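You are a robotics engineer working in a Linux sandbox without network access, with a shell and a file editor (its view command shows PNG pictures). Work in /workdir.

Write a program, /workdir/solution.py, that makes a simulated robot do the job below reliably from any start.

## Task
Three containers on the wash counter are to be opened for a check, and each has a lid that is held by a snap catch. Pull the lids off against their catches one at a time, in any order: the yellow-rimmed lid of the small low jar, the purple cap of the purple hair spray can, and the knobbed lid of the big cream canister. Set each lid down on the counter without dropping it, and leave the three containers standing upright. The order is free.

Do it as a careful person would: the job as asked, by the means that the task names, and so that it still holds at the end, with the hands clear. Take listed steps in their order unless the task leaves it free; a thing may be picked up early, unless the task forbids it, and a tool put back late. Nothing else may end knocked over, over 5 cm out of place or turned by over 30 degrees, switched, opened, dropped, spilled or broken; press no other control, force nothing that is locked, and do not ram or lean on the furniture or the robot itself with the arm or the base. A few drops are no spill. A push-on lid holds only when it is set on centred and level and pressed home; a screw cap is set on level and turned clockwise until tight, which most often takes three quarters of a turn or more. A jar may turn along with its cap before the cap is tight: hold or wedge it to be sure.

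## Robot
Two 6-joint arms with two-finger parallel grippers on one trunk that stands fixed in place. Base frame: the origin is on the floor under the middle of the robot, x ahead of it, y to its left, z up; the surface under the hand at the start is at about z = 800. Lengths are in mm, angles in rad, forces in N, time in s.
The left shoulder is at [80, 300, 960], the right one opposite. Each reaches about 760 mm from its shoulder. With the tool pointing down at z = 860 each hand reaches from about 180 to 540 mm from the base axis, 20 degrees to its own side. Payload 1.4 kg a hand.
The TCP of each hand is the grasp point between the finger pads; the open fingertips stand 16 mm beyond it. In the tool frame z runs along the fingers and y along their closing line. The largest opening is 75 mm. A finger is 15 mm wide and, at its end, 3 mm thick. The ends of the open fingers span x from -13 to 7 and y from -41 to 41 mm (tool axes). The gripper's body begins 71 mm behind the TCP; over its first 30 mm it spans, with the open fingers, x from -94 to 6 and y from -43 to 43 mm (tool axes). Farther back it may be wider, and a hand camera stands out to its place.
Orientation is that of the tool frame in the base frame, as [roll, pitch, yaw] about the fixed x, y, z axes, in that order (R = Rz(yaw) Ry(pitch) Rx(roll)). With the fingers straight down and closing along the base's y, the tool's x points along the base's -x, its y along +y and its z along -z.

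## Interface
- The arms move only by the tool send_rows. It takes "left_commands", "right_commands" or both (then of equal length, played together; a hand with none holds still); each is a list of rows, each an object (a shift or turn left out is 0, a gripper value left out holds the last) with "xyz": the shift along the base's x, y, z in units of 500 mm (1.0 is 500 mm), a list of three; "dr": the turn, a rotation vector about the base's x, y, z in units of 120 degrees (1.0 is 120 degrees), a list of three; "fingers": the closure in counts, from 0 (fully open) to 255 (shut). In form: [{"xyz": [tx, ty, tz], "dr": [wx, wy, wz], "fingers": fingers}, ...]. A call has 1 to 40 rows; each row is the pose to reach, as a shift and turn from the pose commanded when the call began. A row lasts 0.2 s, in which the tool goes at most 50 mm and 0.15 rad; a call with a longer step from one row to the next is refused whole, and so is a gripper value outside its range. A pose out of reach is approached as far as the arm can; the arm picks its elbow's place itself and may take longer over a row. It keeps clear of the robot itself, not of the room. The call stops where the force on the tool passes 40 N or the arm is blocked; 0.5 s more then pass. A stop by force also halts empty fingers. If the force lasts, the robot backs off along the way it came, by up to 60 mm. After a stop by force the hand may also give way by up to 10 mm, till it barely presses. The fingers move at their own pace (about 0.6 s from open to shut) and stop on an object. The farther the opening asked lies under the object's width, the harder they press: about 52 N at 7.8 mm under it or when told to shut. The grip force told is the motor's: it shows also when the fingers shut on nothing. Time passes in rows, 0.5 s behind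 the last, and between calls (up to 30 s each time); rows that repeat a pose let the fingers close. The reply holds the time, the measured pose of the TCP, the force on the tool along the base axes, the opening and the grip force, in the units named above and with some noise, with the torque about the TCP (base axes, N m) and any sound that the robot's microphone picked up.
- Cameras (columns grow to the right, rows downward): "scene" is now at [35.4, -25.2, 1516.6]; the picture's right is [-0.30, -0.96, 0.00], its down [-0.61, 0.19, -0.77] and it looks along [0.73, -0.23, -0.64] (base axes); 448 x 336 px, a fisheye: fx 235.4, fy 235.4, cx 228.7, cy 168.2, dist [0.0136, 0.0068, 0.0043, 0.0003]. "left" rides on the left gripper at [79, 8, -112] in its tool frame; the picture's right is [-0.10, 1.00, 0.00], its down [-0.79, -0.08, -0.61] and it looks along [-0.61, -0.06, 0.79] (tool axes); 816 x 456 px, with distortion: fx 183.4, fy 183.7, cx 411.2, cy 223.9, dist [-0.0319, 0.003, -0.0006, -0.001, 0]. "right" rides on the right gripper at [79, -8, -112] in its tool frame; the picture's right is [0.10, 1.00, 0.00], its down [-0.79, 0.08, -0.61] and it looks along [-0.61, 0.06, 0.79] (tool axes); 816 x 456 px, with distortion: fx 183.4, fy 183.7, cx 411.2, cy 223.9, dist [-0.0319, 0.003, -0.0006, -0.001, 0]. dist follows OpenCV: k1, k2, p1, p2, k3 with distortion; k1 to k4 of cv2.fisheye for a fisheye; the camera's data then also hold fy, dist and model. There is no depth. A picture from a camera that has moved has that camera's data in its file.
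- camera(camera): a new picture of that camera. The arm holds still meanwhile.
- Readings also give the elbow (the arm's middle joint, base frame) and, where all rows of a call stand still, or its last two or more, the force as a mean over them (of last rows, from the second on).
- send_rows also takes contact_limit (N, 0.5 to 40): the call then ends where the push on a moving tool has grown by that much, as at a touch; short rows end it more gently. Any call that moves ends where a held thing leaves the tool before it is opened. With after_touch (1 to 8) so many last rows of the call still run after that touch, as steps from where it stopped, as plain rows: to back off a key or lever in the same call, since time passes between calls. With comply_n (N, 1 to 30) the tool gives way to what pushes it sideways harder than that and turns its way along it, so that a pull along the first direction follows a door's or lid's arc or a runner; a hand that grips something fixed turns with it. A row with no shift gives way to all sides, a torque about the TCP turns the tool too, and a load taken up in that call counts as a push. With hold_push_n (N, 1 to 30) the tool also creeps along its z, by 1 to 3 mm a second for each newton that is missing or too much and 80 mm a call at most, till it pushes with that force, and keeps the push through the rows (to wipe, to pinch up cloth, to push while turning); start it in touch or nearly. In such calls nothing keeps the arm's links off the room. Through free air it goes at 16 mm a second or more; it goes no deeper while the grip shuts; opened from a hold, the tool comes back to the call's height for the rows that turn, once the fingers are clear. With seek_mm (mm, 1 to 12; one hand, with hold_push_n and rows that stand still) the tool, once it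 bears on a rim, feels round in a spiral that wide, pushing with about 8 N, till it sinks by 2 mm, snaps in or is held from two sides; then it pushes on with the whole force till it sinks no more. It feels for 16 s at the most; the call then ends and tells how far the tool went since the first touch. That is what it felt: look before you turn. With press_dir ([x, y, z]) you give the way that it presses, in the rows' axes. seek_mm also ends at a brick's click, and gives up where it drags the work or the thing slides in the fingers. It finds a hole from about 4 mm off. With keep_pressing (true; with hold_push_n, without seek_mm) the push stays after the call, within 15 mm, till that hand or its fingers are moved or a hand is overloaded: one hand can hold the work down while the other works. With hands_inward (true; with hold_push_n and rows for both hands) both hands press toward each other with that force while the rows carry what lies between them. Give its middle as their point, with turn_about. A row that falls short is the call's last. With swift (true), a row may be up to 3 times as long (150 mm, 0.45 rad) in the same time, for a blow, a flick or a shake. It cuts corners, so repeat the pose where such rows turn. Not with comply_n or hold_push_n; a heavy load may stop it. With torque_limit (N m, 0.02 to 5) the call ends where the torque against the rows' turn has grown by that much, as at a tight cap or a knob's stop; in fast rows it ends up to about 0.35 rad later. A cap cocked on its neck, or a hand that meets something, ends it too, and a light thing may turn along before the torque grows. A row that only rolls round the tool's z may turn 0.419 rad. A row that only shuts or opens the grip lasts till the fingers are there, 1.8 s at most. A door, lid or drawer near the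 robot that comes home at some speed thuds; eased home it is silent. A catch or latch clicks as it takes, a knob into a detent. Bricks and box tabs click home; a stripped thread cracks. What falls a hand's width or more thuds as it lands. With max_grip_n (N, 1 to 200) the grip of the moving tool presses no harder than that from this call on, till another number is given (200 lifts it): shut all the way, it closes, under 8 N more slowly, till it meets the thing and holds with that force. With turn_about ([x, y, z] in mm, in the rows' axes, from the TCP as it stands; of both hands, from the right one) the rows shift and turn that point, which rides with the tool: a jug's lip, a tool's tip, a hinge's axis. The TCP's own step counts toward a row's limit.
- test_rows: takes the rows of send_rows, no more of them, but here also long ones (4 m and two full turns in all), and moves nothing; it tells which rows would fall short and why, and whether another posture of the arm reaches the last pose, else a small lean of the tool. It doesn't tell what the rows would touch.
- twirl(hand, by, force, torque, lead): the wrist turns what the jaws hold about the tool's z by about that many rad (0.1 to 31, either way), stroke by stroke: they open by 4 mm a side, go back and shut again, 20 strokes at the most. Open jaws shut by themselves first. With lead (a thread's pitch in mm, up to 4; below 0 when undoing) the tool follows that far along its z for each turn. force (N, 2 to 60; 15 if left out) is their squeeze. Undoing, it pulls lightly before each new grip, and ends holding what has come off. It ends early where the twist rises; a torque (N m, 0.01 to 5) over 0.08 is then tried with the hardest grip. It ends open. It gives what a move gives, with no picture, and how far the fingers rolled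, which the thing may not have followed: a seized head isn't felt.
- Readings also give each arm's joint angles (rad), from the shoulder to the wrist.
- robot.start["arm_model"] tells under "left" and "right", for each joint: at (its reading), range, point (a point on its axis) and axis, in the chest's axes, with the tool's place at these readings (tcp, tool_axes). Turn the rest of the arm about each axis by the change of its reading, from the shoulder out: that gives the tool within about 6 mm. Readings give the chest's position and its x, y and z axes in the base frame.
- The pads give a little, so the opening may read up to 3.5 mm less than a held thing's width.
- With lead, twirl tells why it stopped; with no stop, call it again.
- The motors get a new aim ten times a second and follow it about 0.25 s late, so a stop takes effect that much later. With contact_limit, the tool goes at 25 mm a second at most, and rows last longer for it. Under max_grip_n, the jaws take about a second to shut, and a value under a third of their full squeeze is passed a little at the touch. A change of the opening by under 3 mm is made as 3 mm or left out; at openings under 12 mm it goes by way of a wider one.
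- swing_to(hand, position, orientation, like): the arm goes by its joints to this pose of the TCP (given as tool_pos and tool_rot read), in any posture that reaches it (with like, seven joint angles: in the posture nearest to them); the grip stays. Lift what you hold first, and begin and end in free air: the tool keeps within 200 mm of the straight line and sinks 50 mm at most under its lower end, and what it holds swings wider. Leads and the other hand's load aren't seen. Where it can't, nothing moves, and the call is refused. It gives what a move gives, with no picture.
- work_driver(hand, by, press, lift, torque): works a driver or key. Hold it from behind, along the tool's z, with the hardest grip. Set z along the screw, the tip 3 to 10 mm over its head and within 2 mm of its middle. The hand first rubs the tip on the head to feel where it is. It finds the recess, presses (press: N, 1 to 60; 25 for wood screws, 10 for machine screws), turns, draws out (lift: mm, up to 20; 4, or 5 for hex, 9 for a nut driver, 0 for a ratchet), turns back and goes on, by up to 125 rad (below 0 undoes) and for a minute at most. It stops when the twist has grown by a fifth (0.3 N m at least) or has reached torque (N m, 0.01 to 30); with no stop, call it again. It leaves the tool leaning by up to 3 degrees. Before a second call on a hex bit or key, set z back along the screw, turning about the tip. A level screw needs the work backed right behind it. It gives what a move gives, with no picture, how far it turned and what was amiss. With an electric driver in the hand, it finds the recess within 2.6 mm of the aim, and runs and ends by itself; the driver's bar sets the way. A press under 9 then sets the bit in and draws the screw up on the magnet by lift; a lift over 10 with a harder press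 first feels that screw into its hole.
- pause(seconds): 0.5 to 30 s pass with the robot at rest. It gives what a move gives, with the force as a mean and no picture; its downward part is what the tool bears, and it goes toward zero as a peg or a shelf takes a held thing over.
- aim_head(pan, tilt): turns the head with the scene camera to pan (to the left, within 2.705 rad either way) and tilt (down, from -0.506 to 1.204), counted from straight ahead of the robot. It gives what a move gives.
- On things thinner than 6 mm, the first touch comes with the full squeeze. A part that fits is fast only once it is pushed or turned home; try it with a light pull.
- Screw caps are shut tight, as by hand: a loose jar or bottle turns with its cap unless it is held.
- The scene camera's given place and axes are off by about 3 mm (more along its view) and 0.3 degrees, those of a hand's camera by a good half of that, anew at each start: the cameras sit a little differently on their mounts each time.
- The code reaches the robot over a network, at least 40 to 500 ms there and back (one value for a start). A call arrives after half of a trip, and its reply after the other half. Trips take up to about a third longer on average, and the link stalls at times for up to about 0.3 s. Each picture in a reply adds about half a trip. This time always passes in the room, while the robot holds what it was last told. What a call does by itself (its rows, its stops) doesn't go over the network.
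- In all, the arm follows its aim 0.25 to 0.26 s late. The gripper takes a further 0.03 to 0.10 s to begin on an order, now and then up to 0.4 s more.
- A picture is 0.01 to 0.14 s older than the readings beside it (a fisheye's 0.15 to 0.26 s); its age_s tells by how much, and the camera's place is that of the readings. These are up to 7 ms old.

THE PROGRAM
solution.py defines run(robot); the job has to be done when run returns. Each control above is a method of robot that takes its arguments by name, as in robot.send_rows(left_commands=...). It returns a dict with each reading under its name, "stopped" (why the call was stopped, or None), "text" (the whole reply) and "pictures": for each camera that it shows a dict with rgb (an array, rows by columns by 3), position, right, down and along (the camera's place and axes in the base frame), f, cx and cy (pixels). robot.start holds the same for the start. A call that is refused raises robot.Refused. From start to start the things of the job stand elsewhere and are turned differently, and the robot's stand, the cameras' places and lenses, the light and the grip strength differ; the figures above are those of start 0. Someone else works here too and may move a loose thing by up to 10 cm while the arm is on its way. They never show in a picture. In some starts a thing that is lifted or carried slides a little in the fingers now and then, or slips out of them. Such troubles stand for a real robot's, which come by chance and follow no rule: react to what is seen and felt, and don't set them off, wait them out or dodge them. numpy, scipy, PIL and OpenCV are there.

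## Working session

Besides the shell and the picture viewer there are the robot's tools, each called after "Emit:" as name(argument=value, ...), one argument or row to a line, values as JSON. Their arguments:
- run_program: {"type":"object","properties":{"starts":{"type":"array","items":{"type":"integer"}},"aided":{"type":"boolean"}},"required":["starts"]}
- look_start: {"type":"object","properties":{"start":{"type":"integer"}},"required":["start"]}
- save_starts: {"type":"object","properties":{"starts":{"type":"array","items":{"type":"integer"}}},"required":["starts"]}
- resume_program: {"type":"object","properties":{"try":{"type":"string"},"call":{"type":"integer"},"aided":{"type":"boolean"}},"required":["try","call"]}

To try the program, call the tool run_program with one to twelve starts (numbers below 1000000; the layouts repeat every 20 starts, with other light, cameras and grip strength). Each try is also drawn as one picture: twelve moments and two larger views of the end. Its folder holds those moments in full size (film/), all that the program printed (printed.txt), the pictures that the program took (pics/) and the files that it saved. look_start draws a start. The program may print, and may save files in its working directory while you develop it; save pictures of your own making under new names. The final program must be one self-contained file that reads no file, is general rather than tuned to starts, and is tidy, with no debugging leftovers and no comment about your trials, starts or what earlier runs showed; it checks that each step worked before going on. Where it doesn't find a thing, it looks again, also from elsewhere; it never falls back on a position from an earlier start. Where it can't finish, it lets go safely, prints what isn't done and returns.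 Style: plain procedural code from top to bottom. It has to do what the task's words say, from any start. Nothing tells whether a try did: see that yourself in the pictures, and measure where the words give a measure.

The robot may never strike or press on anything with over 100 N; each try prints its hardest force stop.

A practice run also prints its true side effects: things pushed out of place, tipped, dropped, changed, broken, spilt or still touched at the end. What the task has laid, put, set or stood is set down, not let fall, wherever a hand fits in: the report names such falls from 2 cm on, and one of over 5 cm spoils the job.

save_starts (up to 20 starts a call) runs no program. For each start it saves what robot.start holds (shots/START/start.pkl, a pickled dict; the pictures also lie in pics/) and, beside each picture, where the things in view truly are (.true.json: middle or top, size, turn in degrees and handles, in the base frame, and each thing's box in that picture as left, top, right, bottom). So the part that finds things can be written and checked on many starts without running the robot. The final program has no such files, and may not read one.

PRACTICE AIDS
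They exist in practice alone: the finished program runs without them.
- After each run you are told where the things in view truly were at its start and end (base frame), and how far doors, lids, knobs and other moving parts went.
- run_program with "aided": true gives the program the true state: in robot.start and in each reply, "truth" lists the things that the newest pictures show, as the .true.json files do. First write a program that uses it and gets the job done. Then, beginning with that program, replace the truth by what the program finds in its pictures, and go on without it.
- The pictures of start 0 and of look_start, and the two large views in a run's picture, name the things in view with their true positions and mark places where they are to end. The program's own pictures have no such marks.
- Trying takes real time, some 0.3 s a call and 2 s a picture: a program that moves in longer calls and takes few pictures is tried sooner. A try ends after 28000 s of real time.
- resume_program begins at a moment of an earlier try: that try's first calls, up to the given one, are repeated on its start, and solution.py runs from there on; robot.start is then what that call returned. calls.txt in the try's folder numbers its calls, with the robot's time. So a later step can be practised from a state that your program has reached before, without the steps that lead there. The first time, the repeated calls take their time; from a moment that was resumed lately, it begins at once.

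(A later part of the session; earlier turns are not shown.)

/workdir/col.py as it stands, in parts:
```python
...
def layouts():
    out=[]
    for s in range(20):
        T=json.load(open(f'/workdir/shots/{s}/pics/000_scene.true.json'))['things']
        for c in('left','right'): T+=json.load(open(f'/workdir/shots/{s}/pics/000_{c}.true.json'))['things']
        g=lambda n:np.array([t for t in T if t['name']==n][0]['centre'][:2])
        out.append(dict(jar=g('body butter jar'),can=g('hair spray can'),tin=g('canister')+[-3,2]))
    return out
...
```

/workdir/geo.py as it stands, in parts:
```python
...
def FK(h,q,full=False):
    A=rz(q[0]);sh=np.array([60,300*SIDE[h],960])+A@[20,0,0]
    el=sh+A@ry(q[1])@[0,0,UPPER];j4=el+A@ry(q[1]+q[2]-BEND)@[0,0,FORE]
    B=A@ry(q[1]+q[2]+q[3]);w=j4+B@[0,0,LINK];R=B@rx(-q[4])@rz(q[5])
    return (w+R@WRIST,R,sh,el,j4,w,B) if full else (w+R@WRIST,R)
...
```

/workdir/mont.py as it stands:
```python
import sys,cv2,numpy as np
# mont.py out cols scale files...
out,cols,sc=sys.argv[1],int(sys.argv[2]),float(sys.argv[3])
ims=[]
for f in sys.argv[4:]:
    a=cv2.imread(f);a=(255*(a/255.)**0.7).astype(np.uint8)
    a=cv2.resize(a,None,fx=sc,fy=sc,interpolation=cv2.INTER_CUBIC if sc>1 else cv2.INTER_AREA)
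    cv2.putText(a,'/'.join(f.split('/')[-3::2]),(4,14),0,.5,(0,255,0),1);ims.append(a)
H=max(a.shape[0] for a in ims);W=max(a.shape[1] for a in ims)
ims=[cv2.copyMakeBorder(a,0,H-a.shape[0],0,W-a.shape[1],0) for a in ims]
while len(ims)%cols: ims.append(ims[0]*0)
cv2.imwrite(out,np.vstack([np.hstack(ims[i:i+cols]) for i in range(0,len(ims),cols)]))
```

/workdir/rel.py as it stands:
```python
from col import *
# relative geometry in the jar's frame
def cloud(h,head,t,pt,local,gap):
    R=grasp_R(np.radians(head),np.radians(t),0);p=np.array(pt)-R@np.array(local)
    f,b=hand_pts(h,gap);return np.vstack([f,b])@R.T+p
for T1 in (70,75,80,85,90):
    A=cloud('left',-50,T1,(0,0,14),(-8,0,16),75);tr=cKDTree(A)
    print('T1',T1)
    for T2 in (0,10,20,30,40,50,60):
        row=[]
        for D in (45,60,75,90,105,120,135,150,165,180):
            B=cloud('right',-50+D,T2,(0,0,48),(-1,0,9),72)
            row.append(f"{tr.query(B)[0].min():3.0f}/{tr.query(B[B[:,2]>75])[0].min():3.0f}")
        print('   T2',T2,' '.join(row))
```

```bash
cd /workdir && grep -v "^ t " runs/008_start13/printed.txt | cut -c1-170 | awk 'NR<=22 || (NR>=27 && NR<=46) || NR>52'; python3 rel.py | sed -n 17,32p
```

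```text
rest right lag mrad [ 0.8 -0.4  0.6 -0.2 -0.   0.8] tau [0.03, -0.27, -0.2, 0.0, 0.01, 0.0] dp [-0.1  0.3  0. ] 
arrive right lag mrad [-3.9 -8.8  5.4 -3.3  7.5 -3.6] tau [-0.0, -0.06, -0.94, -0.76, -0.02, -0.01] dp [-0.5 -0.3  1.7] 
k1 right lag mrad [ -2.3 -11.9   8.2  -0.5  11.1  -0.6] tau [-0.62, -0.29, -1.17, -0.86, -0.32, -0.12] dp [-1.8  1.1  1.8] 
k2 right lag mrad [ 0.7 -8.9  5.7  0.7  3.1  3. ] tau [-0.03, -0.06, -0.67, -0.57, -0.02, -0.06] dp [-1.5  1.1  1.3] 
k3 right lag mrad [ 4.5 -7.  -0.2  6.7  3.9  3.6] tau [-0.22, -0.06, -0.62, -0.53, -0.11, -0.08] dp [-1.2  2.6  2.1] 
k4 right lag mrad [  5.2 -11.1   5.4   0.3   6.1   3. ] tau [-0.26, 0.4, 0.06, -0.23, -0.2, -0.12] dp [-1.2  3.1  2.2] 
k6 right lag mrad [ 8.6 -8.1  3.2  8.   4.9  9.1] tau [-0.2, -0.32, -1.28, -0.95, -0.17, -0.13] dp [-2.5  4.5  1.4] 
k8 right lag mrad [  6.5 -10.8   5.    8.4   2.8   9.1] tau [-0.62, -0.51, -1.55, -1.08, -0.36, -0.18] dp [-3.1  3.4  1.7] 
k6 right lag mrad [ 1.5 -0.6 -5.1  0.9 -5.1 -0.2] tau [0.19, 0.05, -0.1, -0.12, 0.11, -0.01] dp [ 1.3 -0.4  1.6] 
k5 right lag mrad [-1.9  3.4 -4.9 -3.7 -6.2 -0.7] tau [-0.01, 0.45, 1.43, 0.98, 0.03, 0.06] dp [ 2.1 -1.9  0.4] 
k4 right lag mrad [-1.6  4.3 -5.9 -4.8 -4.6 -6.7] tau [0.7, 0.75, 1.5, 0.89, 0.33, 0.13] dp [ 2.7 -1.9  0.5] 
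k3 right lag mrad [-2.   6.9 -8.4 -2.  -4.4 -1. ] tau [0.32, 0.06, 0.93, 0.83, 0.18, 0.11] dp [ 2.6 -1.7  0.2] 
k2 right lag mrad [-3.1  5.8 -7.6 -7.3 -2.9 -4.3] tau [0.28, 0.44, 1.23, 0.84, 0.18, 0.08] dp [ 3.7 -2.1  0.6] 
k0 right lag mrad [ -0.4  11.8 -15.7   2.2  -5.3  -1.9] tau [0.06, 0.38, 1.17, 0.85, 0.07, 0.07] dp [ 3.6 -1.5  0.5] 
k-2 right lag mrad [ -4.6   9.8 -16.4  -1.9  -3.   -7. ] tau [0.34, 0.43, 1.44, 1.05, 0.2, 0.12] dp [ 4.7 -3.1  1.7] 
k-4 right lag mrad [ -3.5   8.2 -13.2  -4.   -1.7  -6.2] tau [-0.13, 0.47, 1.23, 0.81, -0.06, 0.06] dp [ 4.4 -2.4  1.4] 
k-2 right lag mrad [ 2.2 -3.1 -2.   4.5  2.1  2.7] tau [0.08, -0.3, -1.08, -0.76, 0.02, -0.04] dp [-0.3  1.3  1.5] 
k0 right lag mrad [ 2.3 -7.5 -0.   6.7  6.   2.3] tau [-0.42, -0.1, -1.02, -0.85, -0.22, -0.1] dp [-1.2  2.1  2.3] 
plain right lag mrad [ -3.7  14.7 -16.   -4.8  -1.8  -4.5] tau [0.24, 0.71, 2.3, 1.64, 0.15, 0.16] dp [ 5.2 -2.4 -0. ] 
dither 0.02 1 right lag mrad [ 0.6  4.2 -6.7  1.3  0.8  2.5] tau [0.12, 0.13, 0.49, 0.34, 0.04, 0.0] dp [1.5 0.3 0.5] 
plain right lag mrad [-7.1  8.3 -8.6 -6.5 -1.  -5.6] tau [0.47, 1.11, 1.88, 0.95, 0.23, 0.14] dp [ 3.6 -3.4  0.1] 
dither 0.03 1 right lag mrad [ 1.7  3.8 -9.7  2.3 -0.6  0.2] tau [0.4, 0.42, 1.14, 0.78, 0.22, 0.09] dp [2.2 0.3 1.5] 
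rest left lag mrad [ 0.5 -0.   0.   0.  -0.   0.5] tau [0.19, 0.03, 0.02, -0.0, 0.05, 0.0] dp [0.  0.2 0. ] 
arrive left lag mrad [ 5.3 -7.7  6.3 -8.8 -6.7  3.5] tau [-0.01, 0.01, -1.0, -0.42, 0.32, 0.03] dp [-1.2  1.4  2.3] 
k1 left lag mrad [  2.4 -11.1  11.2  -6.5   1.5   1.8] tau [-0.11, 0.15, -0.37, -0.15, 0.16, -0.0] dp [-2.   1.   1.1] 
k2 left lag mrad [ 2.3 -8.6 10.5 -1.1 -1.   1.7] tau [0.15, 0.4, -0.37, -0.19, 0.32, 0.04] dp [-2.4  0.5 -0.5] 
k3 left lag mrad [ 2.2 -8.8  4.2  4.6  2.8  6.5] tau [0.52, 0.07, -0.88, -0.39, 0.42, 0.09] dp [-1.3  1.3  0.9] 
k4 left lag mrad [  2.8 -10.7   9.6   3.1   4.    3.4] tau [0.37, 0.45, -0.51, -0.28, 0.41, 0.12] dp [-2.3  1.4 -0.2] 
k6 left lag mrad [ 2.3 -6.9  6.7 -2.5  3.9  1.5] tau [-0.36, 0.26, -0.71, -0.33, 0.14, 0.08] dp [-1.1  1.3  0.4] 
k8 left lag mrad [ 0.6 -9.9  5.7 -2.4  7.1 -0.7] tau [0.31, 0.42, -0.06, -0.05, 0.21, 0.06] dp [-0.9  1.   1.8] 
k6 left lag mrad [-4.4 -0.3 -5.6 -8.  -3.  -4.8] tau [0.06, 0.4, 0.68, 0.32, -0.02, -0.04] dp [ 1.3 -2.2  3.9] 
k5 left lag mrad [-4.6  3.8 -8.6 -3.3  0.6 -5.8] tau [-0.21, -0.25, 0.37, 0.19, -0.22, -0.08] dp [ 2.  -1.7  2.5] 
k4 left lag mrad [ -1.4   8.9  -8.3 -12.4  -4.3  -8.9] tau [-0.04, 0.09, 1.01, 0.47, -0.27, -0.08] dp [ 2.7 -0.9  2.1] 
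k3 left lag mrad [-2.4  6.5 -8.7 -7.2 -5.3 -1.1] tau [-0.27, 0.3, 1.05, 0.51, -0.23, -0.09] dp [ 2.2 -1.3  2.3] 
k2 left lag mrad [-3.7  6.3 -8.  -9.6 -5.6 -5.1] tau [0.21, 0.1, 0.8, 0.37, -0.1, -0.03] dp [ 2.1 -2.1  2.6] 
k0 left lag mrad [-5.2  6.4 -8.4 -5.2 -2.6 -4.4] tau [-0.15, 0.21, 0.99, 0.46, -0.22, -0.09] dp [ 1.9 -2.4  1.8] 
k-2 left lag mrad [ -3.    8.7  -6.4 -18.2  -0.8  -6.4] tau [-0.11, -0.14, 0.8, 0.39, -0.29, -0.13] dp [ 3.  -1.1  2.2] 
k-4 left lag mrad [ -0.8  11.7 -12.9  -8.6  -8.3  -7.6] tau [-0.27, 0.05, 1.02, 0.48, -0.33, -0.13] dp [ 3.  -1.1  2.2] 
k-2 left lag mrad [ 4.9 -0.3  1.4 -6.6  0.5 -0.1] tau [-0.38, 0.32, 0.23, 0.1, -0.02, 0.0] dp [0.6 2.3 0.7] 
k0 left lag mrad [  2.8 -10.7   9.1   4.7   9.    3.9] tau [0.02, -0.13, -0.89, -0.41, 0.22, 0.06] dp [-1.8  2.1 -0.4] 
plain left lag mrad [ -2.1   2.7   1.2 -18.1  -4.5  -6.8] tau [-0.23, 0.47, 1.66, 0.76, -0.37, -0.11] dp [ 0.9 -1.5  1.7] 
dither 0.02 1 left lag mrad [-2.2 -1.5 -0.3 -3.7  2.   1.2] tau [0.42, 0.02, 0.03, 0.03, 0.11, 0.03] dp [ 0.4 -0.6  1.3] 
above right lag mrad [ -6.9  11.9   9.6 -13.2   9.7   3.5] tau [0.34, -0.98, -1.14, -0.52, 0.11, -0.02] dp [-2.5 -0.6 -5.9] 
z825 right lag mrad [ -7.1  12.9   4.9 -12.5  10.    3.1] tau [0.31, -0.96, -0.7, -0.27, 0.12, 0.03] dp [-1.3 -0.9 -4.8] 
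z815 right lag mrad [ -4.6  11.8   7.5 -16.5   7.    3.8] tau [0.53, -0.89, -0.56, -0.21, 0.2, 0.07] dp [-1.4 -0.3 -4.6] 
z810 right lag mrad [ -3.7  13.4   7.8 -12.2   7.4   3.5] tau [0.47, -0.73, -0.72, -0.28, 0.15, 0.02] dp [-2.6  0.4 -5.9] 
z805 right lag mrad [ -2.5  29.    7.4 -23.7   5.4   2.4] tau [0.16, -2.3, -0.94, -0.28, 0.2, 0.03] dp [ -2.5   0.5 -10.4] 
z800 right lag mrad [ -0.5  43.3   6.1 -30.7  -2.    2.8] tau [-0.03, -3.05, -0.21, 0.14, 0.24, 0.07] dp [ -2.9   0.2 -14.8] 
z790 right lag mrad [  2.7  72.2   5.3 -46.4 -15.1   1.6] tau [0.05, -5.6, -0.79, -0.06, 0.53, 0.11] dp [ -4.3  -0.4 -24. ] 
z780 right lag mrad [0. 0. 0. 0. 0. 0.] tau [-0.87, -0.57, -0.52, -0.2, -0.4, -0.07] dp [0. 0. 0.] stopped in row 3 (right hand): the force on the tool passed its limit a
z770 right lag mrad [0. 0. 0. 0. 0. 0.] tau [0.05, 0.1, 0.49, 0.29, 0.02, 0.05] dp [0. 0. 0.] stopped in row 3 (right hand): the force on the tool passed its limit at 40 
z760 right lag mrad [0. 0. 0. 0. 0. 0.] tau [0.38, 0.28, 0.3, 0.1, 0.13, 0.05] dp [0. 0. 0.] stopped in row 3 (right hand): the force on the tool passed its limit at 40 N
T1 80
   T2 0   5/ 10   6/ 10   6/  6   2/  2   2/  2   2/  2   2/  2   2/  2   1/  1   2/  2
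   T2 10   5/  9   7/  9   8/  8   2/  2   2/  2   2/  2   2/  2   3/  3   3/  3   5/  5
   T2 20   5/  6   3/  3   6/  6   5/  5   5/  5   5/  5   5/  6   5/  7   7/ 11  13/ 20
   T2 30   2/  2   3/  3   2/  2   2/  2   6/  6   6/ 11   5/ 12   4/ 13   7/ 23  14/ 34
   T2 40   2/  2   3/  3   2/  2   1/  1   4/  6   4/ 12   5/ 14   4/ 18   8/ 27  15/ 35
   T2 50   2/  2   2/  2   1/  1   1/  1   2/  6   3/ 13   4/ 16   4/ 22   8/ 31  16/ 40
   T2 60   1/  1   1/  1   1/  1   1/  1   3/  7   3/ 13   3/ 18   5/ 27   8/ 35  15/ 44
T1 85
   T2 0   7/ 17   8/ 17  10/ 14   7/  7   3/  3   3/  3   2/  2   2/  2   3/  3   3/  3
   T2 10   7/ 15   9/ 18  13/ 16   9/  9   6/  6   8/  8   6/  7   7/  8   8/  8  14/ 14
   T2 20   8/ 15  10/ 12  14/ 14  10/ 10  13/ 13  10/ 15   7/ 17   7/ 14  10/ 20  16/ 29
   T2 30   6/  6   6/  6  10/ 10   4/  4  11/ 13   8/ 18   6/ 19   7/ 21  10/ 30  16/ 39
   T2 40   1/  1   3/  3   3/  3   4/  4   9/ 12   8/ 18   6/ 20   6/ 24  11/ 32  18/ 39
   T2 50   1/  1   2/  2   1/  1   3/  3   6/ 12   6/ 19   6/ 22   5/ 28  10/ 36  17/ 44
   T2 60   1/  1   1/  1   1/  1   1/  3   4/ 13   5/ 19   5/ 24   6/ 32   9/ 40  16/ 47
```

```bash
cd /workdir && cat > core.py <<'E'
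import numpy as np
import cv2
from scipy.optimize import least_squares
from scipy.spatial.distance import cdist
from scipy.spatial.transform import Rotation

# Lengths are in mm. A pose is a 4 x 4 matrix in the base frame.
SIDE = {'left': 1, 'right': -1}
OTHER = {'left': 'right', 'right': 'left'}
COUNTER = 800.0
UP = np.array([0.0, 0.0, 1.0])

UPPER_ARM, FOREARM, WRIST_LINK, ELBOW_BEND = 264.0, 252.3, 74.0, 0.2403
WRIST_TO_TCP = np.array([44.3, 0.0, 166.4])
JOINT_MIN = np.array([-2.5, -1.53, 0.45, -1.535, -1.53, -2.059])
JOINT_MAX = np.array([2.5, 2.05, 3.05, 1.535, 1.53, 2.059])
JOINT_STIFFNESS = np.array([80e3, 80e3, 80e3, 10e3, 10e3, 10e3])  # N mm / rad


# ---------------------------------------------------------------- geometry

def shift(x, y, z):
    pose = np.eye(4)
    pose[:3, 3] = x, y, z
    return pose


def turn(axis, angle):
    i, j = {'x': (1, 2), 'y': (2, 0), 'z': (0, 1)}[axis]
    pose = np.eye(4)
    pose[i, i] = pose[j, j] = np.cos(angle)
    pose[j, i], pose[i, j] = np.sin(angle), -np.sin(angle)
    return pose


def spin(vector):
    pose = np.eye(4)
    pose[:3, :3] = cv2.Rodrigues(np.asarray(vector, float))[0]
    return pose


def apply(pose, points):
    return np.asarray(points, float) @ pose[:3, :3].T + pose[:3, 3]


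def difference(start, end):
    """The shift and the rotation vector that lead from one pose to another."""
    return end[:3, 3] - start[:3, 3], Rotation.from_matrix(end[:3, :3] @ start[:3, :3].T).as_rotvec()


def grasp(point, heading, tilt, pad):
    """The tool pose that has `point` at `pad` (tool x, z), tilted from straight down towards `heading`."""
    return (shift(*point) @ turn('z', np.radians(heading)) @ turn('y', np.pi - np.radians(tilt))
            @ shift(-pad[0], 0, -pad[1]))


def forward(hand, q):
    """The frames of shoulder, elbow, wrist pitch, wrist swing and tool."""
    shoulder = shift(60, 300 * SIDE[hand], 960) @ turn('z', q[0]) @ shift(20, 0, 0) @ turn('y', q[1])
    elbow = shoulder @ shift(0, 0, UPPER_ARM) @ turn('y', q[2] - ELBOW_BEND)
    pitch = elbow @ shift(0, 0, FOREARM) @ turn('y', q[3] + ELBOW_BEND)
    swing = pitch @ shift(0, 0, WRIST_LINK) @ turn('x', -q[4])
    return shoulder, elbow, pitch, swing, swing @ turn('z', q[5]) @ shift(*WRIST_TO_TCP)


def inverse(hand, pose, margin=None):
    """The joint angles for a tool pose; None if it is out of reach or nearer than `margin` to a joint limit."""
    wrist = apply(pose, -WRIST_TO_TCP) - [60, 300 * SIDE[hand], 960]
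    azimuth = np.arctan2(wrist[1], wrist[0])
    local = turn('z', -azimuth) @ pose
    swing = np.arcsin(np.clip(local[1, 2], -1, 1))
    pitch = np.arctan2(local[0, 2], local[2, 2]) % (2 * np.pi)
    roll = turn('x', swing) @ turn('y', -pitch) @ local
    out = np.hypot(wrist[0], wrist[1]) - 20 - WRIST_LINK * np.sin(pitch)
    rise = wrist[2] - WRIST_LINK * np.cos(pitch)
    cosine = (out ** 2 + rise ** 2 - UPPER_ARM ** 2 - FOREARM ** 2) / (2 * UPPER_ARM * FOREARM)
    bend = np.arccos(np.clip(cosine, -1, 1))
    shoulder = np.arctan2(out, rise) - np.arctan2(FOREARM * np.sin(bend), UPPER_ARM + FOREARM * np.cos(bend))
    elbow = bend + ELBOW_BEND
    q = np.array([azimuth, shoulder, elbow, pitch - shoulder - elbow, swing, np.arctan2(roll[1, 0], roll[0, 0])])
    if margin is not None and min((q - JOINT_MIN).min(), (JOINT_MAX - q).min()) < margin:
        return None
    return q


def hand_spheres(hand, gap):
    """The gripper and its camera as spheres (x, y, z, radius) in the tool frame; the first rows are the fingers."""
    fingers = []
    for z in (14.5, 8, 1, -7, -16, -26, -37, -49, -61):
        radius = np.interp(-z, [-16, 60], [1.5, 11])
        edge = np.interp(-z, [-16, 35, 49, 55], [-8, -48, -70, -94])
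        for x in np.linspace(edge + radius, 7 - radius, 5):
            fingers += [(x, side * (min(gap / 2 + radius, 46 - radius)), z, radius) for side in (1, -1)]
    rail = [(x, y, -77, 6) for x in np.linspace(-89, 1, 8) for y in np.linspace(-39, 39, 7)]
    motor = [(-44, 0, z, 36) for z in (-110, -135, -160)]
    stalk = [(x, 4 * SIDE[hand], -121, 8) for x in np.linspace(0, 70, 6)]
    return np.array(fingers + rail + motor + stalk + [(85, 8 * SIDE[hand], -120, 16)])


def arm_spheres(hand, q, tool_spheres):
    shoulder, elbow, pitch, swing, tool = forward(hand, q)
    links = [(apply(shoulder, np.outer(np.linspace(0, UPPER_ARM, 6), UP)), 48),
             (apply(elbow, np.outer(np.linspace(0, FOREARM, 7), UP)), 44),
             (apply(pitch, [(-45, 0, 30), (-45, 0, WRIST_LINK), (-85, 0, WRIST_LINK), (0, 0, WRIST_LINK)]), 40)]
    return np.vstack([np.c_[apply(tool, tool_spheres[:, :3]), tool_spheres[:, 3]]]
                     + [np.c_[centres, np.full(len(centres), radius)] for centres, radius in links])


def gap_between(a, b):
    return (cdist(a[:, :3], b[:, :3]) - a[:, 3:] - b[:, 3]).min()


def gap_to_cylinder(spheres, x, y, radius, top):
    across = np.hypot(spheres[:, 0] - x, spheres[:, 1] - y) - radius
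    above = spheres[:, 2] - top
    outside = np.hypot(np.maximum(across, 0), np.maximum(above, 0))
    return (outside + np.minimum(np.maximum(across, above), 0) - spheres[:, 3]).min()
E
cat > rel2.py <<'E'
from core import *
def S(h,T,gap):
    s=hand_spheres(h,gap);return np.c_[apply(T,s[:,:3]),s[:,3]]
Ds=(60,75,90,105,120,135,150,165,180)
print('CAN',Ds)
for th,zh,pz in ((72,866,8),(78,880,8),(84,890,8),(78,880,12)):
    A=S('left',grasp((0,0,zh),0,th,(-1,pz)),48)
    print('th',th,zh,pz,'floor',(A[:,2]-A[:,3]).min().round()-800,'rail-can',gap_to_cylinder(A[90:],0,0,24,966).round())
    for tp in (10,25,40,55,70):
        print('   tp',tp,[int(min(gap_between(A,S('right',grasp((0,0,953),D,tp,(-1,7)),g)) for g in (48,62))) for D in Ds])
print('JAR')
for th in (85,90,100):
    A=S('left',grasp((0,0,12),0,th,(-1,11)),75)
    print('th',th)
    for tp in (0,10,20,30,45,60):
        print('   tp',tp,[int(gap_between(A,S('right',grasp((0,0,48),D,tp,(0,10)),72))) for D in Ds])
E
python3 rel2.py
```

```text
CAN (60, 75, 90, 105, 120, 135, 150, 165, 180)
th 72 866 8 floor 8.0 rail-can 25.0
   tp 10 [2, 0, 3, 1, 0, 1, 0, 0, 7]
   tp 25 [3, 2, 4, 1, 1, 3, 2, 5, 13]
   tp 40 [-2, -1, 0, -2, 1, 3, 4, 9, 17]
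   tp 55 [-10, -5, -8, -5, 1, 4, 6, 11, 18]
   tp 70 [-12, -14, -12, -4, 1, 5, 6, 11, 19]
th 78 880 8 floor 6.0 rail-can 38.0
   tp 10 [8, 5, 3, 8, 7, 7, 3, 4, 11]
   tp 25 [8, 8, 7, 4, 8, 8, 8, 12, 21]
   tp 40 [4, 3, 0, 2, 7, 9, 9, 14, 22]
   tp 55 [-3, -8, -5, 2, 7, 9, 10, 14, 22]
   tp 70 [-12, -14, -5, 1, 6, 9, 11, 15, 23]
th 84 890 8 floor 2.0 rail-can 47.0
   tp 10 [11, 11, 9, 10, 10, 11, 9, 10, 17]
   tp 25 [11, 12, 11, 11, 10, 11, 12, 16, 22]
   tp 40 [10, 5, 5, 10, 11, 10, 13, 17, 23]
   tp 55 [-5, -5, 3, 7, 10, 10, 12, 17, 23]
   tp 70 [-19, -6, -1, 6, 10, 10, 12, 16, 22]
th 78 880 12 floor 7.0 rail-can 42.0
   tp 10 [11, 9, 6, 9, 11, 10, 6, 7, 14]
   tp 25 [11, 10, 9, 7, 11, 11, 11, 16, 24]
   tp 40 [7, 4, 2, 6, 10, 12, 13, 18, 25]
   tp 55 [-3, -7, -2, 6, 10, 11, 13, 18, 26]
   tp 70 [-13, -12, -2, 4, 10, 12, 13, 19, 26]
JAR
th 85
   tp 0 [2, 1, 0, -1, -12, -3, -6, -3, -12]
   tp 10 [3, 4, 4, 3, 0, 3, 2, 1, 2]
   tp 20 [4, 7, 9, 8, 5, 4, 2, 3, 8]
   tp 30 [5, 6, 7, 6, 4, 3, 2, 4, 9]
   tp 45 [-8, -3, 0, 1, 2, 3, 2, 4, 11]
   tp 60 [-12, -11, -3, -1, 0, 2, 2, 4, 10]
th 90
   tp 0 [5, 6, 6, 5, -4, 1, 2, 0, -3]
   tp 10 [6, 8, 9, 10, 8, 4, 4, 5, 10]
   tp 20 [7, 10, 14, 11, 7, 5, 5, 6, 11]
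   tp 30 [7, 12, 12, 9, 6, 5, 4, 7, 12]
   tp 45 [0, 4, 7, 6, 5, 4, 4, 7, 12]
   tp 60 [-8, -4, 1, 3, 3, 4, 4, 6, 11]
th 100
   tp 0 [11, 13, 16, 17, 12, 9, 9, 10, 13]
   tp 10 [11, 15, 19, 18, 12, 8, 9, 11, 14]
   tp 20 [12, 15, 22, 18, 12, 8, 9, 12, 15]
   tp 30 [12, 16, 22, 17, 12, 8, 9, 12, 16]
   tp 45 [13, 17, 17, 14, 11, 9, 8, 11, 15]
   tp 60 [3, 8, 11, 10, 10, 9, 8, 10, 14]
```

```bash
cd /workdir && cat > s2.py <<'E'
from core import *
from col import layouts
import sys,time
def cands(h,pt,tilts,pad,gap,others,also=()):
    out=[];ts=hand_spheres(h,gap);to=hand_spheres(h,75)
    for t,z in tilts:
        for head in range(-150,151,5):
            T=grasp((*pt,z),head,t,pad);q=inverse(h,T,.1)
            if q is None: continue
            if any(inverse(h,shift(*d)@T,.02) is None for d in also): continue
            qs=inverse(h,shift(-55*np.cos(np.radians(head)),-55*np.sin(np.radians(head)),10)@T,.02)
            if qs is None: continue
            S=arm_spheres(h,q,ts);O=np.vstack([arm_spheres(h,q,to),arm_spheres(h,qs,to)])
            c=min(gap_to_cylinder(O,*o) for o in others)
            if c<15: continue
            out.append((t,head,c,S))
    return out
for s,L in enumerate(layouts()):
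    others=[(*L['jar'],36,853),(*L['tin'],58,950),(*L['tin'],12,970),(L['jar'][0]+200+280,L['jar'][1],280,930),(0,0,150,1600)]
    line=f"{s} {L['can']}"
    for hh in SIDE:
        H=cands(hh,L['can'],[(78,886)],(-1,9),48,others)
        P=cands(OTHER[hh],L['can'],[(25,953),(40,953),(55,953)],(-1,7),56,others,[(0,0,40)])
        res=sorted([(gap_between(a[3],b[3]),a[:3],b[:3]) for a in H for b in P if abs(a[1]-b[1])>=60],key=lambda x:-x[0])
        line+=f" | hold {hh}: "+(f"{res[0][0]:.0f} hd{res[0][1][1]} c{res[0][1][2]:.0f} pull t{res[0][2][0]} hd{res[0][2][1]}" if res else f'none {len(H)} {len(P)}')
    print(line)
E
time python3 s2.py
```

```text
0 [477. 119.] | hold left: 22 hd-90 c112 pull t55 hd90 | hold right: 12 hd55 c16 pull t40 hd-95
1 [601.  91.] | hold left: none 27 0 | hold right: 15 hd90 c20 pull t55 hd-70
2 [483. 157.] | hold left: 18 hd-85 c113 pull t55 hd85 | hold right: 22 hd100 c53 pull t55 hd-80
3 [470. 256.] | hold left: none 26 0 | hold right: 22 hd100 c36 pull t55 hd-80
4 [425.  20.] | hold left: 22 hd-90 c83 pull t55 hd90 | hold right: 13 hd45 c20 pull t55 hd-110
5 [496. 202.] | hold left: 11 hd-75 c104 pull t55 hd50 | hold right: 11 hd35 c22 pull t25 hd-30
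6 [580. 184.] | hold left: none 28 0 | hold right: 13 hd80 c50 pull t55 hd-75
7 [604.  76.] | hold left: 11 hd-85 c110 pull t55 hd40 | hold right: 10 hd50 c17 pull t55 hd-70
8 [520.  67.] | hold left: 18 hd-95 c86 pull t55 hd75 | hold right: 11 hd25 c23 pull t25 hd-40
9 [460. 251.] | hold left: none 26 0 | hold right: 22 hd100 c62 pull t55 hd-80
10 [512.  97.] | hold left: 20 hd-90 c110 pull t55 hd85 | hold right: 11 hd15 c28 pull t25 hd-50
11 [521.  10.] | hold left: 22 hd-95 c107 pull t55 hd85 | hold right: 11 hd35 c31 pull t55 hd-90
12 [402.  29.] | hold left: 22 hd-65 c100 pull t55 hd115 | hold right: 22 hd95 c15 pull t55 hd-85
13 [526. 202.] | hold left: none 28 0 | hold right: 20 hd95 c23 pull t55 hd-80
14 [423.  26.] | hold left: 22 hd-70 c81 pull t55 hd110 | hold right: 11 hd25 c27 pull t25 hd-40
15 [524. 108.] | hold left: 18 hd-90 c111 pull t55 hd80 | hold right: 11 hd30 c50 pull t25 hd-35
16 [478. 264.] | hold left: none 26 0 | hold right: 18 hd95 c63 pull t40 hd-80
17 [551. 224.] | hold left: none 28 0 | hold right: 11 hd45 c48 pull t25 hd-20
18 [445. -22.] | hold left: 22 hd-95 c93 pull t55 hd85 | hold right: 11 hd30 c38 pull t25 hd-35
19 [432. 123.] | hold left: 18 hd-85 c82 pull t55 hd85 | hold right: 11 hd40 c25 pull t25 hd-25
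real	0m3.778s
user	0m3.889s
sys	0m0.063s
```

```bash
cd /workdir && cat > motion.py <<'E'
from core import *

# ------------------------------------------------------------------ motion

arms = {}       # per hand: measured pose, commanded pose, finger gap, what it carries
standing = {}   # what stands on the counter, as (x, y, radius, top)
room = {}       # where the counter's free part ends


def read(reply):
    for hand in SIDE:
        pose = shift(*reply[hand + '_tool_pos'])
        pose[:3, :3] = Rotation.from_euler('xyz', reply[hand + '_tool_rot']).as_matrix()
        arm = arms.setdefault(hand, {'aim': pose, 'load': np.empty((0, 4))})
        arm.update(pose=pose, gap=reply[hand + '_finger_gap'])
    return reply


def joints(hand, which='pose'):
    return inverse(hand, arms[hand][which])


def tool_at(hand, q):
    return forward(hand, q)[-1]


def send(robot, hand, poses, opening=None, **options):
    """Plays tool poses row by row and returns the last reply."""
    for first in range(0, len(poses), 40):
        part, rows = poses[first:first + 40], []
        for pose in part:
            step, rotation = difference(arms[hand]['aim'], pose)
            rows.append({'xyz': (step / 500).tolist(), 'dr': (rotation / np.radians(120)).tolist()})
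            if opening is not None:
                rows[-1]['fingers'] = int(round(255 * (1 - opening / 75)))
        reply = read(robot.send_rows(**{hand + '_commands': rows}, **options))
        arms[hand]['aim'] = arms[hand]['pose'] if reply['stopped'] else part[-1]
        if reply['stopped']:
            break
    return reply


def rows_along(pose_at, step):
    """Samples pose_at(0..1), easing in and out, so that no row is longer than `step`."""
    count = 1
    while True:
        poses = [pose_at(s) for s in (1 - np.cos(np.linspace(0, np.pi, count + 1))) / 2]
        moves = [difference(a, b) for a, b in zip(poses, poses[1:])]
        worst = max(max(np.linalg.norm(d), 330 * np.linalg.norm(r)) for d, r in moves) / step
        if worst <= 1:
            return poses[1:]
        count = max(count + 1, int(count * worst))


def joint_rows(hand, start, end, step):
    return rows_along(lambda s: tool_at(hand, start + s * (end - start)), step)


def between(start, end, share):
    step, rotation = difference(start, end)
    pose = spin(share * rotation) @ start
    pose[:3, 3] = start[:3, 3] + share * step
    return pose


def slide(robot, hand, goal, step=20, hold=1, **options):
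    """Moves the tool along a straight line, keeping the offset by which the joints trail their command."""
    start, lag = arms[hand]['pose'], np.clip(joints(hand, 'aim') - joints(hand), -0.02, 0.02)
    lead = joints(hand, 'aim') - joints(hand) - lag
    poses = rows_along(lambda s: tool_at(hand, inverse(hand, between(start, goal, s)) + lag + (1 - s) * lead), step)
    return send(robot, hand, poses + poses[-1:] * hold, **options)


def settle(robot, hand, goal, within=1.0, tries=6):
    """Corrects the command until the tool rests at the goal despite sag and friction."""
    wanted = inverse(hand, goal)
    for _ in range(tries):
        step, rotation = difference(arms[hand]['pose'], goal)
        if np.linalg.norm(step) < within and np.linalg.norm(rotation) < 0.02:
            break
        missing = wanted - joints(hand)
        lag = joints(hand, 'aim') - joints(hand)
        reverses = (missing * lag < 0) & (np.abs(missing) > 0.002)
        lag = np.where(reverses, 0, lag)
        aim = wanted + np.clip(lag, -0.03, 0.03)
        poses = joint_rows(hand, joints(hand, 'aim'), aim, 20)
        send(robot, hand, poses + poses[-1:])


def yielding(hand, q, force, point):
    """How far the command has to lead the joints for the tool to exert a force at a point."""
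    local = apply(np.linalg.inv(tool_at(hand, q)), point)
    jacobian = np.array([(apply(tool_at(hand, q + d), local) - point) / 1e-4 for d in 1e-4 * np.eye(6)])
    return jacobian @ force / JOINT_STIFFNESS


def grip(robot, hand, opening, **options):
    return send(robot, hand, [arms[hand]['aim']] * 4, opening, **options)


def body_of(hand, q=None, gap=None):
    tool = np.vstack([hand_spheres(hand, arms[hand]['gap'] if gap is None else gap), arms[hand]['load']])
    return arm_spheres(hand, joints(hand) if q is None else q, tool)


def clearance(spheres, ignore=()):
    """The least distance to the counter, to what stands on it and behind it, and to the robot's trunk."""
    low = spheres[:, 2] - spheres[:, 3]
    gaps = [low.min() - COUNTER, gap_to_cylinder(spheres, 0, 0, 130, 1600),
            np.maximum(room['back'] - spheres[:, 0] - spheres[:, 3], low - COUNTER - 135).min()]
    return min(gaps + [gap_to_cylinder(spheres, *thing) for name, thing in standing.items() if name not in ignore])


def route(hand, goal, margin=25):
    """Joint-space way points to the goal that keep clear of everything, or None."""
    tool = np.vstack([hand_spheres(hand, arms[hand]['gap']), arms[hand]['load']])
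    other, start = body_of(OTHER[hand]), joints(hand, 'aim')

    def room_at(q):
        spheres = arm_spheres(hand, q, tool)
        return min(clearance(spheres), gap_between(spheres, other))

    ends = [(q, room_at(q) - 2) for q in (start, goal)]

    def is_clear(a, b):
        for q in np.linspace(a, b, int(np.abs(b - a).max() / 0.03) + 2):
            if room_at(q) < min([margin] + [least + 60 * np.abs(q - end).max() for end, least in ends]):
                return False
        return True

    if is_clear(start, goal):
        return [goal]
    random = np.random.default_rng(0)
    trees = [[[start]], [[goal]]]
    for attempt in range(1500):
        spread = 0.15 + attempt / 600
        via = start + random.random() * (goal - start) + random.normal(0, spread, 6)
        via = np.clip(via, JOINT_MIN + 0.05, JOINT_MAX - 0.05)
        if room_at(via) < margin:
            continue
        links = []
        for tree in trees:
            nearest = min(tree, key=lambda path: np.linalg.norm(path[-1] - via))
            link = next((path for path in (tree[0], nearest) if is_clear(path[-1], via)), None)
            if link:
                links.append(link)
                tree.append(link + [via])
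        if len(links) == 2:
            return links[0][1:] + [via] + links[1][::-1]
    return None


def travel(robot, hand, goal, step=42):
    path = route(hand, inverse(hand, goal))
    if path is None:
        raise RuntimeError('no way')
    path = [joints(hand, 'aim')] + path
    poses = [pose for a, b in zip(path, path[1:]) for pose in joint_rows(hand, a, b, step)]
    return send(robot, hand, poses + poses[-1:])
E
cat > dev.py <<'E'
import pickle,numpy as np
np.set_printoptions(precision=1,suppress=True,linewidth=170)
class Spy:
    def __init__(s,robot):
        s.robot=robot;s.start=robot.start;s.Refused=robot.Refused;s.log=[('start',{},robot.start)];s.last=robot.start;s.truth=robot.start.get('truth')
    def __getattr__(s,name):
        f=getattr(s.robot,name)
        def call(**kw):
            r=f(**kw)
            if 'left_tool_pos' in r: s.last=r
            if r.get('truth') and r.get('pictures'): s.truth=r['truth']
            s.log.append((name,kw,r))
            extra=s.extra(r)
            if name not in('camera','test_rows') and (extra or r.get('stopped')): print('   #',len(s.log)-1,r.get('t'),name,[e[:150] for e in extra])
            return r
        return call
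    def extra(s,r):
        return [l for l in r['text'].split('\n') if l.strip() and not l.startswith(('t:','left_','right_','chest','head pan','left joints','right joints'))]
    def show(s,h,tag=''):
        r=s.last
        print(f'[{len(s.log)-1}]',tag,h,np.array(r[h+'_tool_pos']),np.degrees(r[h+'_tool_rot']),'F',np.array(r[h+'_force']),'gap',r[h+'_finger_gap'],r[h+'_grip_force'])
    def things(s,T=None):
        out={}
        for t in T or s.truth:
            n={'body butter jar':'jar','hair spray can':'can','canister':'tin'}.get(t['name'])
            if t['name']=='lid': n='knob' if 'handles' in t else 'rim' if max(t['size'])>60 else 'cap'
            if n: out[n]=t
        return out
    def tr(s,*names):
        T=s.things();print('      truth',*[f"{n} {np.array(T[n]['centre'])} {T[n]['tilt']}°" for n in names if n in T])
    def save(s): pickle.dump(s.log,open('log.pkl','wb'))
E
cat > solution.py <<'E'
import sys
sys.path.insert(0,'/workdir')
from motion import *
from dev import Spy
def back(T,head,d,up=0): return shift(-d*np.cos(np.radians(head)),-d*np.sin(np.radians(head)),up)@T
def run(robot):
    robot=Spy(robot)
    try:
        read(robot.start);T=robot.things()
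        jar=np.array(T['rim']['centre']);can=np.array(T['cap']['centre']);knob=np.array(T['knob']['handles'][0])
        standing.update(jar=(*jar[:2],36,853),can=(*can[:2],24,966),tin=(*knob[:2],58,950),knob=(*knob[:2],12,970));room['back']=jar[0]+190
        H=grasp((*can[:2],886),-90,78,(-1,9));P=grasp((*can[:2],953),90,55,(-1,7))
        travel(robot,'left',back(H,-90,70,15));settle(robot,'left',back(H,-90,70,15));robot.camera(camera='left')
        for d in (30,0):
            slide(robot,'left',back(H,-90,d));print('slide err',difference(arms['left']['pose'],back(H,-90,d))[0])
            settle(robot,'left',back(H,-90,d));print('settle err',difference(arms['left']['pose'],back(H,-90,d))[0],len(robot.log));robot.camera(camera='left')
        grip(robot,'left',0);robot.show('left','grip');robot.camera(camera='left');robot.tr('can','cap')
        q=joints('left');a=joints('left','aim')+yielding('left',q,-12*UP,np.r_[can[:2],886])
        send(robot,'left',joint_rows('left',joints('left','aim'),a,10));robot.show('left','press');robot.camera(camera='left');robot.tr('can','cap')
        S=P@shift(0,0,-70)
        travel(robot,'right',S);settle(robot,'right',S);robot.camera(camera='right')
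        for d in (30,0):
            G=P@shift(0,0,-d)
            slide(robot,'right',G);print('slide err',difference(arms['right']['pose'],G)[0])
            settle(robot,'right',G);print('settle err',difference(arms['right']['pose'],G)[0],len(robot.log));robot.camera(camera='right')
        grip(robot,'right',0);robot.show('right','grip');robot.camera(camera='right');robot.tr('can','cap')
        q=joints('right');a0=joints('right','aim')
        for f in np.arange(1.5,19,1.5):
            a=a0+yielding('right',q,f*UP,np.r_[can[:2],953])
            rows=joint_rows('right',joints('right','aim'),a,10)
            r=send(robot,'right',rows+rows[-1:]);robot.show('right',f'pull {f}');robot.show('left');robot.camera(camera='right');robot.tr('can','cap')
            if 'pop' in r['text'] or r['stopped']: break
        robot.camera(camera='scene');robot.camera(camera='left')
    finally: robot.save()
E
python3 -c "
from motion import *
import geo
q=np.array([.3,.5,1.7,.4,.3,.2]);T=tool_at('left',q);p,R=geo.FK('left',q);print(np.abs(T[:3,3]-p).max(),np.abs(T[:3,:3]-R).max(),inverse('left',T)-q)"
```

```text
1.7053025658242404e-13 1.1102230246251565e-16 [-0.  0.  0. -0.  0. -0.]
```

Emit:
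run_program(
  starts=[4],
  aided=true,
)

```text
start 4: the program ran to its end; ended at 61 s after 58 calls; force stops 0; side effects: hair spray is still touched; hair spray/cap is still touched; picture: runs/009_start4/film.png
truly, at the start (base frame, mm): body butter jar middle [400.0, -100.0, 825.0], turned -90.0 degrees; hair spray can middle [425.0, 20.0, 877.0], turned -71.0 degrees; canister middle [507.0, -242.0, 869.0], turned -91.0 degrees; lid middle [504.0, -240.0, 945.0], turned -91.0 degrees; lid middle [400.0, -100.0, 848.0], turned -90.0 degrees; top left vanity drawer middle [500.0, 360.0, 678.0], slid to 0.0 (shut 0.0, open 465.0); lid middle [425.0, 20.0, 944.0], turned -71.0 degrees; hairbrush middle [626.0, 513.0, 820.0], turned -42.0 degrees; second left vanity drawer middle [500.0, 360.0, 547.0], slid to 0.0 (shut 0.0, open 465.0); top right vanity drawer middle [500.0, -554.0, 678.0], slid to 0.0 (shut 0.0, open 465.0); towel middle [647.0, -115.0, 841.0], its own corners [[541.0, 67.0, 806.0], [534.0, -292.0, 814.0], [756.0, -295.0, 834.0], [756.0, 70.0, 832.0]], 45% lying open
truly, at the end (base frame, mm): body butter jar middle [400.0, -100.0, 825.0], turned -90.0 degrees; hair spray can middle [418.0, 21.0, 878.0], turned -70.0 degrees; canister middle [507.0, -242.0, 869.0], turned -91.0 degrees; lid middle [434.0, 40.0, 1022.0], turned -67.0 degrees; lid middle [400.0, -100.0, 848.0], turned -90.0 degrees; towel middle [647.0, -115.0, 841.0], its own corners [[541.0, 67.0, 806.0], [534.0, -292.0, 814.0], [756.0, -295.0, 834.0], [756.0, 70.0, 832.0]], 45% lying open; lid middle [504.0, -240.0, 945.0], turned -91.0 degrees; top left vanity drawer middle [500.0, 360.0, 678.0], slid to 0.0 (shut 0.0, open 465.0)
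truly, parts that move: top left vanity drawer slides from 0 (shut) to 465 (open) mm: 0 at the start, 0 to 0 on the way, 0 at the end; second left vanity drawer slides from 0 (shut) to 465 (open) mm: 0 at the start, 0 to 0 on the way, 0 at the end; top right vanity drawer slides from 0 (shut) to 465 (open) mm: 0 at the start, 0 to 0 on the way, 0 at the end
.8 -0.7  0.1] gap 47.0 52.1
      truth can [417.  19. 879.] 5° cap [411.  18. 946.] 5°
[17] press left [425.6  30.1 883.3] [-175.    77.4   96. ] F [ 2.4 -0.8 10.3] gap 47.0 52.0
      truth can [418.  19. 878.] 4° cap [413.  18. 945.] 4°
slide err [-0.9 -1.3 -5.4]
settle err [-0.5  0.1 -0.2] 30
slide err [ -1.1  -0.1 -14.4]
settle err [-0.4  0.5 -0.2] 38
[39] grip right [419.1  13.7 955.5] [177.4  54.8 -91.7] F [-1.3 -0.4 -0.1] gap 47.0 51.9
      truth can [417.  19. 878.] 3° cap [413.  19. 945.] 3°
[41] pull 1.5 right [419.3  13.7 955.8] [177.4  54.8 -91.6] F [-0.7  0.4 -0.8] gap 47.0 52.0
[41]  left [425.3  30.2 882.9] [-172.7   77.2   98.5] F [ 1.3 -0.5 10.2] gap 47.0 51.5
      truth can [417.  19. 878.] 3° cap [413.  19. 945.] 3°
[43] pull 3.0 right [419.5  13.6 956.1] [177.4  54.9 -91.7] F [-0.7 -0.2 -0.6] gap 47.0 52.0
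[43]  left [425.3  30.2 882.9] [-172.7   77.2   98.5] F [ 0.6 -1.1 11. ] gap 47.0 51.6
      truth can [417.  19. 878.] 3° cap [413.  19. 945.] 3°
[45] pull 4.5 right [419.2  14.  956.4] [177.5  55.  -91.6] F [-1.1  0.4 -2.8] gap 47.0 51.7
[45]  left [425.3  30.2 882.9] [-172.7   77.2   98.5] F [ 0.9 -1.5 10.6] gap 47.0 51.9
      truth can [417.  19. 878.] 3° cap [413.  19. 945.] 3°
[47] pull 6.0 right [419.1  14.4 957. ] [177.6  55.1 -91.5] F [ 2.1  2.3 -2.5] gap 47.0 51.5
[47]  left [425.3  30.2 882.9] [-172.7   77.2   98.5] F [ 1.1 -1.2 10. ] gap 47.0 52.4
      truth can [417.  19. 878.] 3° cap [413.  19. 945.] 3°
[49] pull 7.5 right [419.1  14.6 957.3] [177.6  55.1 -91.5] F [-2.7 -0.7 -6.8] gap 47.0 52.2
[49]  left [425.3  30.2 883. ] [-172.7   77.2   98.5] F [ 0.2 -0.3 10.8] gap 47.0 51.5
      truth can [417.  19. 878.] 3° cap [413.  19. 945.] 3°
[51] pull 9.0 right [418.9  14.9 957.4] [177.8  55.2 -91.2] F [-4.7 -2.8 -8.9] gap 47.0 52.8
[51]  left [425.3  30.2 883. ] [-172.7   77.2   98.4] F [ 1.3 -0.5 10.6] gap 47.0 52.1
      truth can [417.  19. 878.] 3° cap [413.  19. 945.] 3°
[53] pull 10.5 right [419.3  14.7 957.8] [177.8  55.3 -91.3] F [-1.1 -0.9 -8.9] gap 47.0 51.9
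[53]  left [425.3  30.2 883. ] [-172.8   77.2   98.4] F [ 1.5 -1.2 11.2] gap 47.0 52.5
      truth can [417.  19. 878.] 3° cap [414.  19. 945.] 3°
   # 55 60.6 send_rows ['heard: pop']
[55] pull 12.0 right [ 436.5   33.2 1027.4] [-158.9   62.3  -68.9] F [-6.4 -2.8 -1.8] gap 47.0 51.8
[55]  left [425.9  31.4 883. ] [-171.3   77.1  100.1] F [ 1.3 -0.1 10.8] gap 47.0 51.8
      truth can [418.  21. 878.] 3° cap [ 434.   40. 1022.] 17°
```

```bash
cd /workdir && head -12 runs/009_start4/printed.txt | cut -c1-200; ls runs/009_start4/pics | grep png | tr '\n' ' '; cd runs/009_start4/pics; F=($(ls *.png)); python3 /workdir/mont.py /workdir/a.png 2 0.8 ${F[3]} ${F[5]} ${F[8]} ${F[9]} ${F[10]} ${F[-1]}
```

```text
slide err [-0.2  1.3 -8.6]
settle err [-0.6  0.  -0.1] 8
slide err [ 1.2 -1.4  0.4]
settle err [-0.9 -0.1  0.1] 14
[15] grip left [424.2  28.9 886. ] [-179.6   78.2   90.4] F [ 1.8 -0.7  0.1] gap 47.0 52.1
      truth can [417.  19. 879.] 5° cap [411.  18. 946.] 5°
[17] press left [425.6  30.1 883.3] [-175.    77.4   96. ] F [ 2.4 -0.8 10.3] gap 47.0 52.0
      truth can [418.  19. 878.] 4° cap [413.  18. 945.] 4°
slide err [-0.9 -1.3 -5.4]
settle err [-0.5  0.1 -0.2] 30
slide err [ -1.1  -0.1 -14.4]
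settle err [-0.4  0.5 -0.2] 38
000_left.png 000_right.png 000_scene.png 005_left.png 010_left.png 017_left.png 019_left.png 022_left.png 027_right.png 036_right.png 046_right.png 048_right.png 050_right.png 053_right.png 055_right.png 057_right.png 059_right.png 062_right.png 064_right.png 066_right.png 067_scene.png 068_left.png 
```

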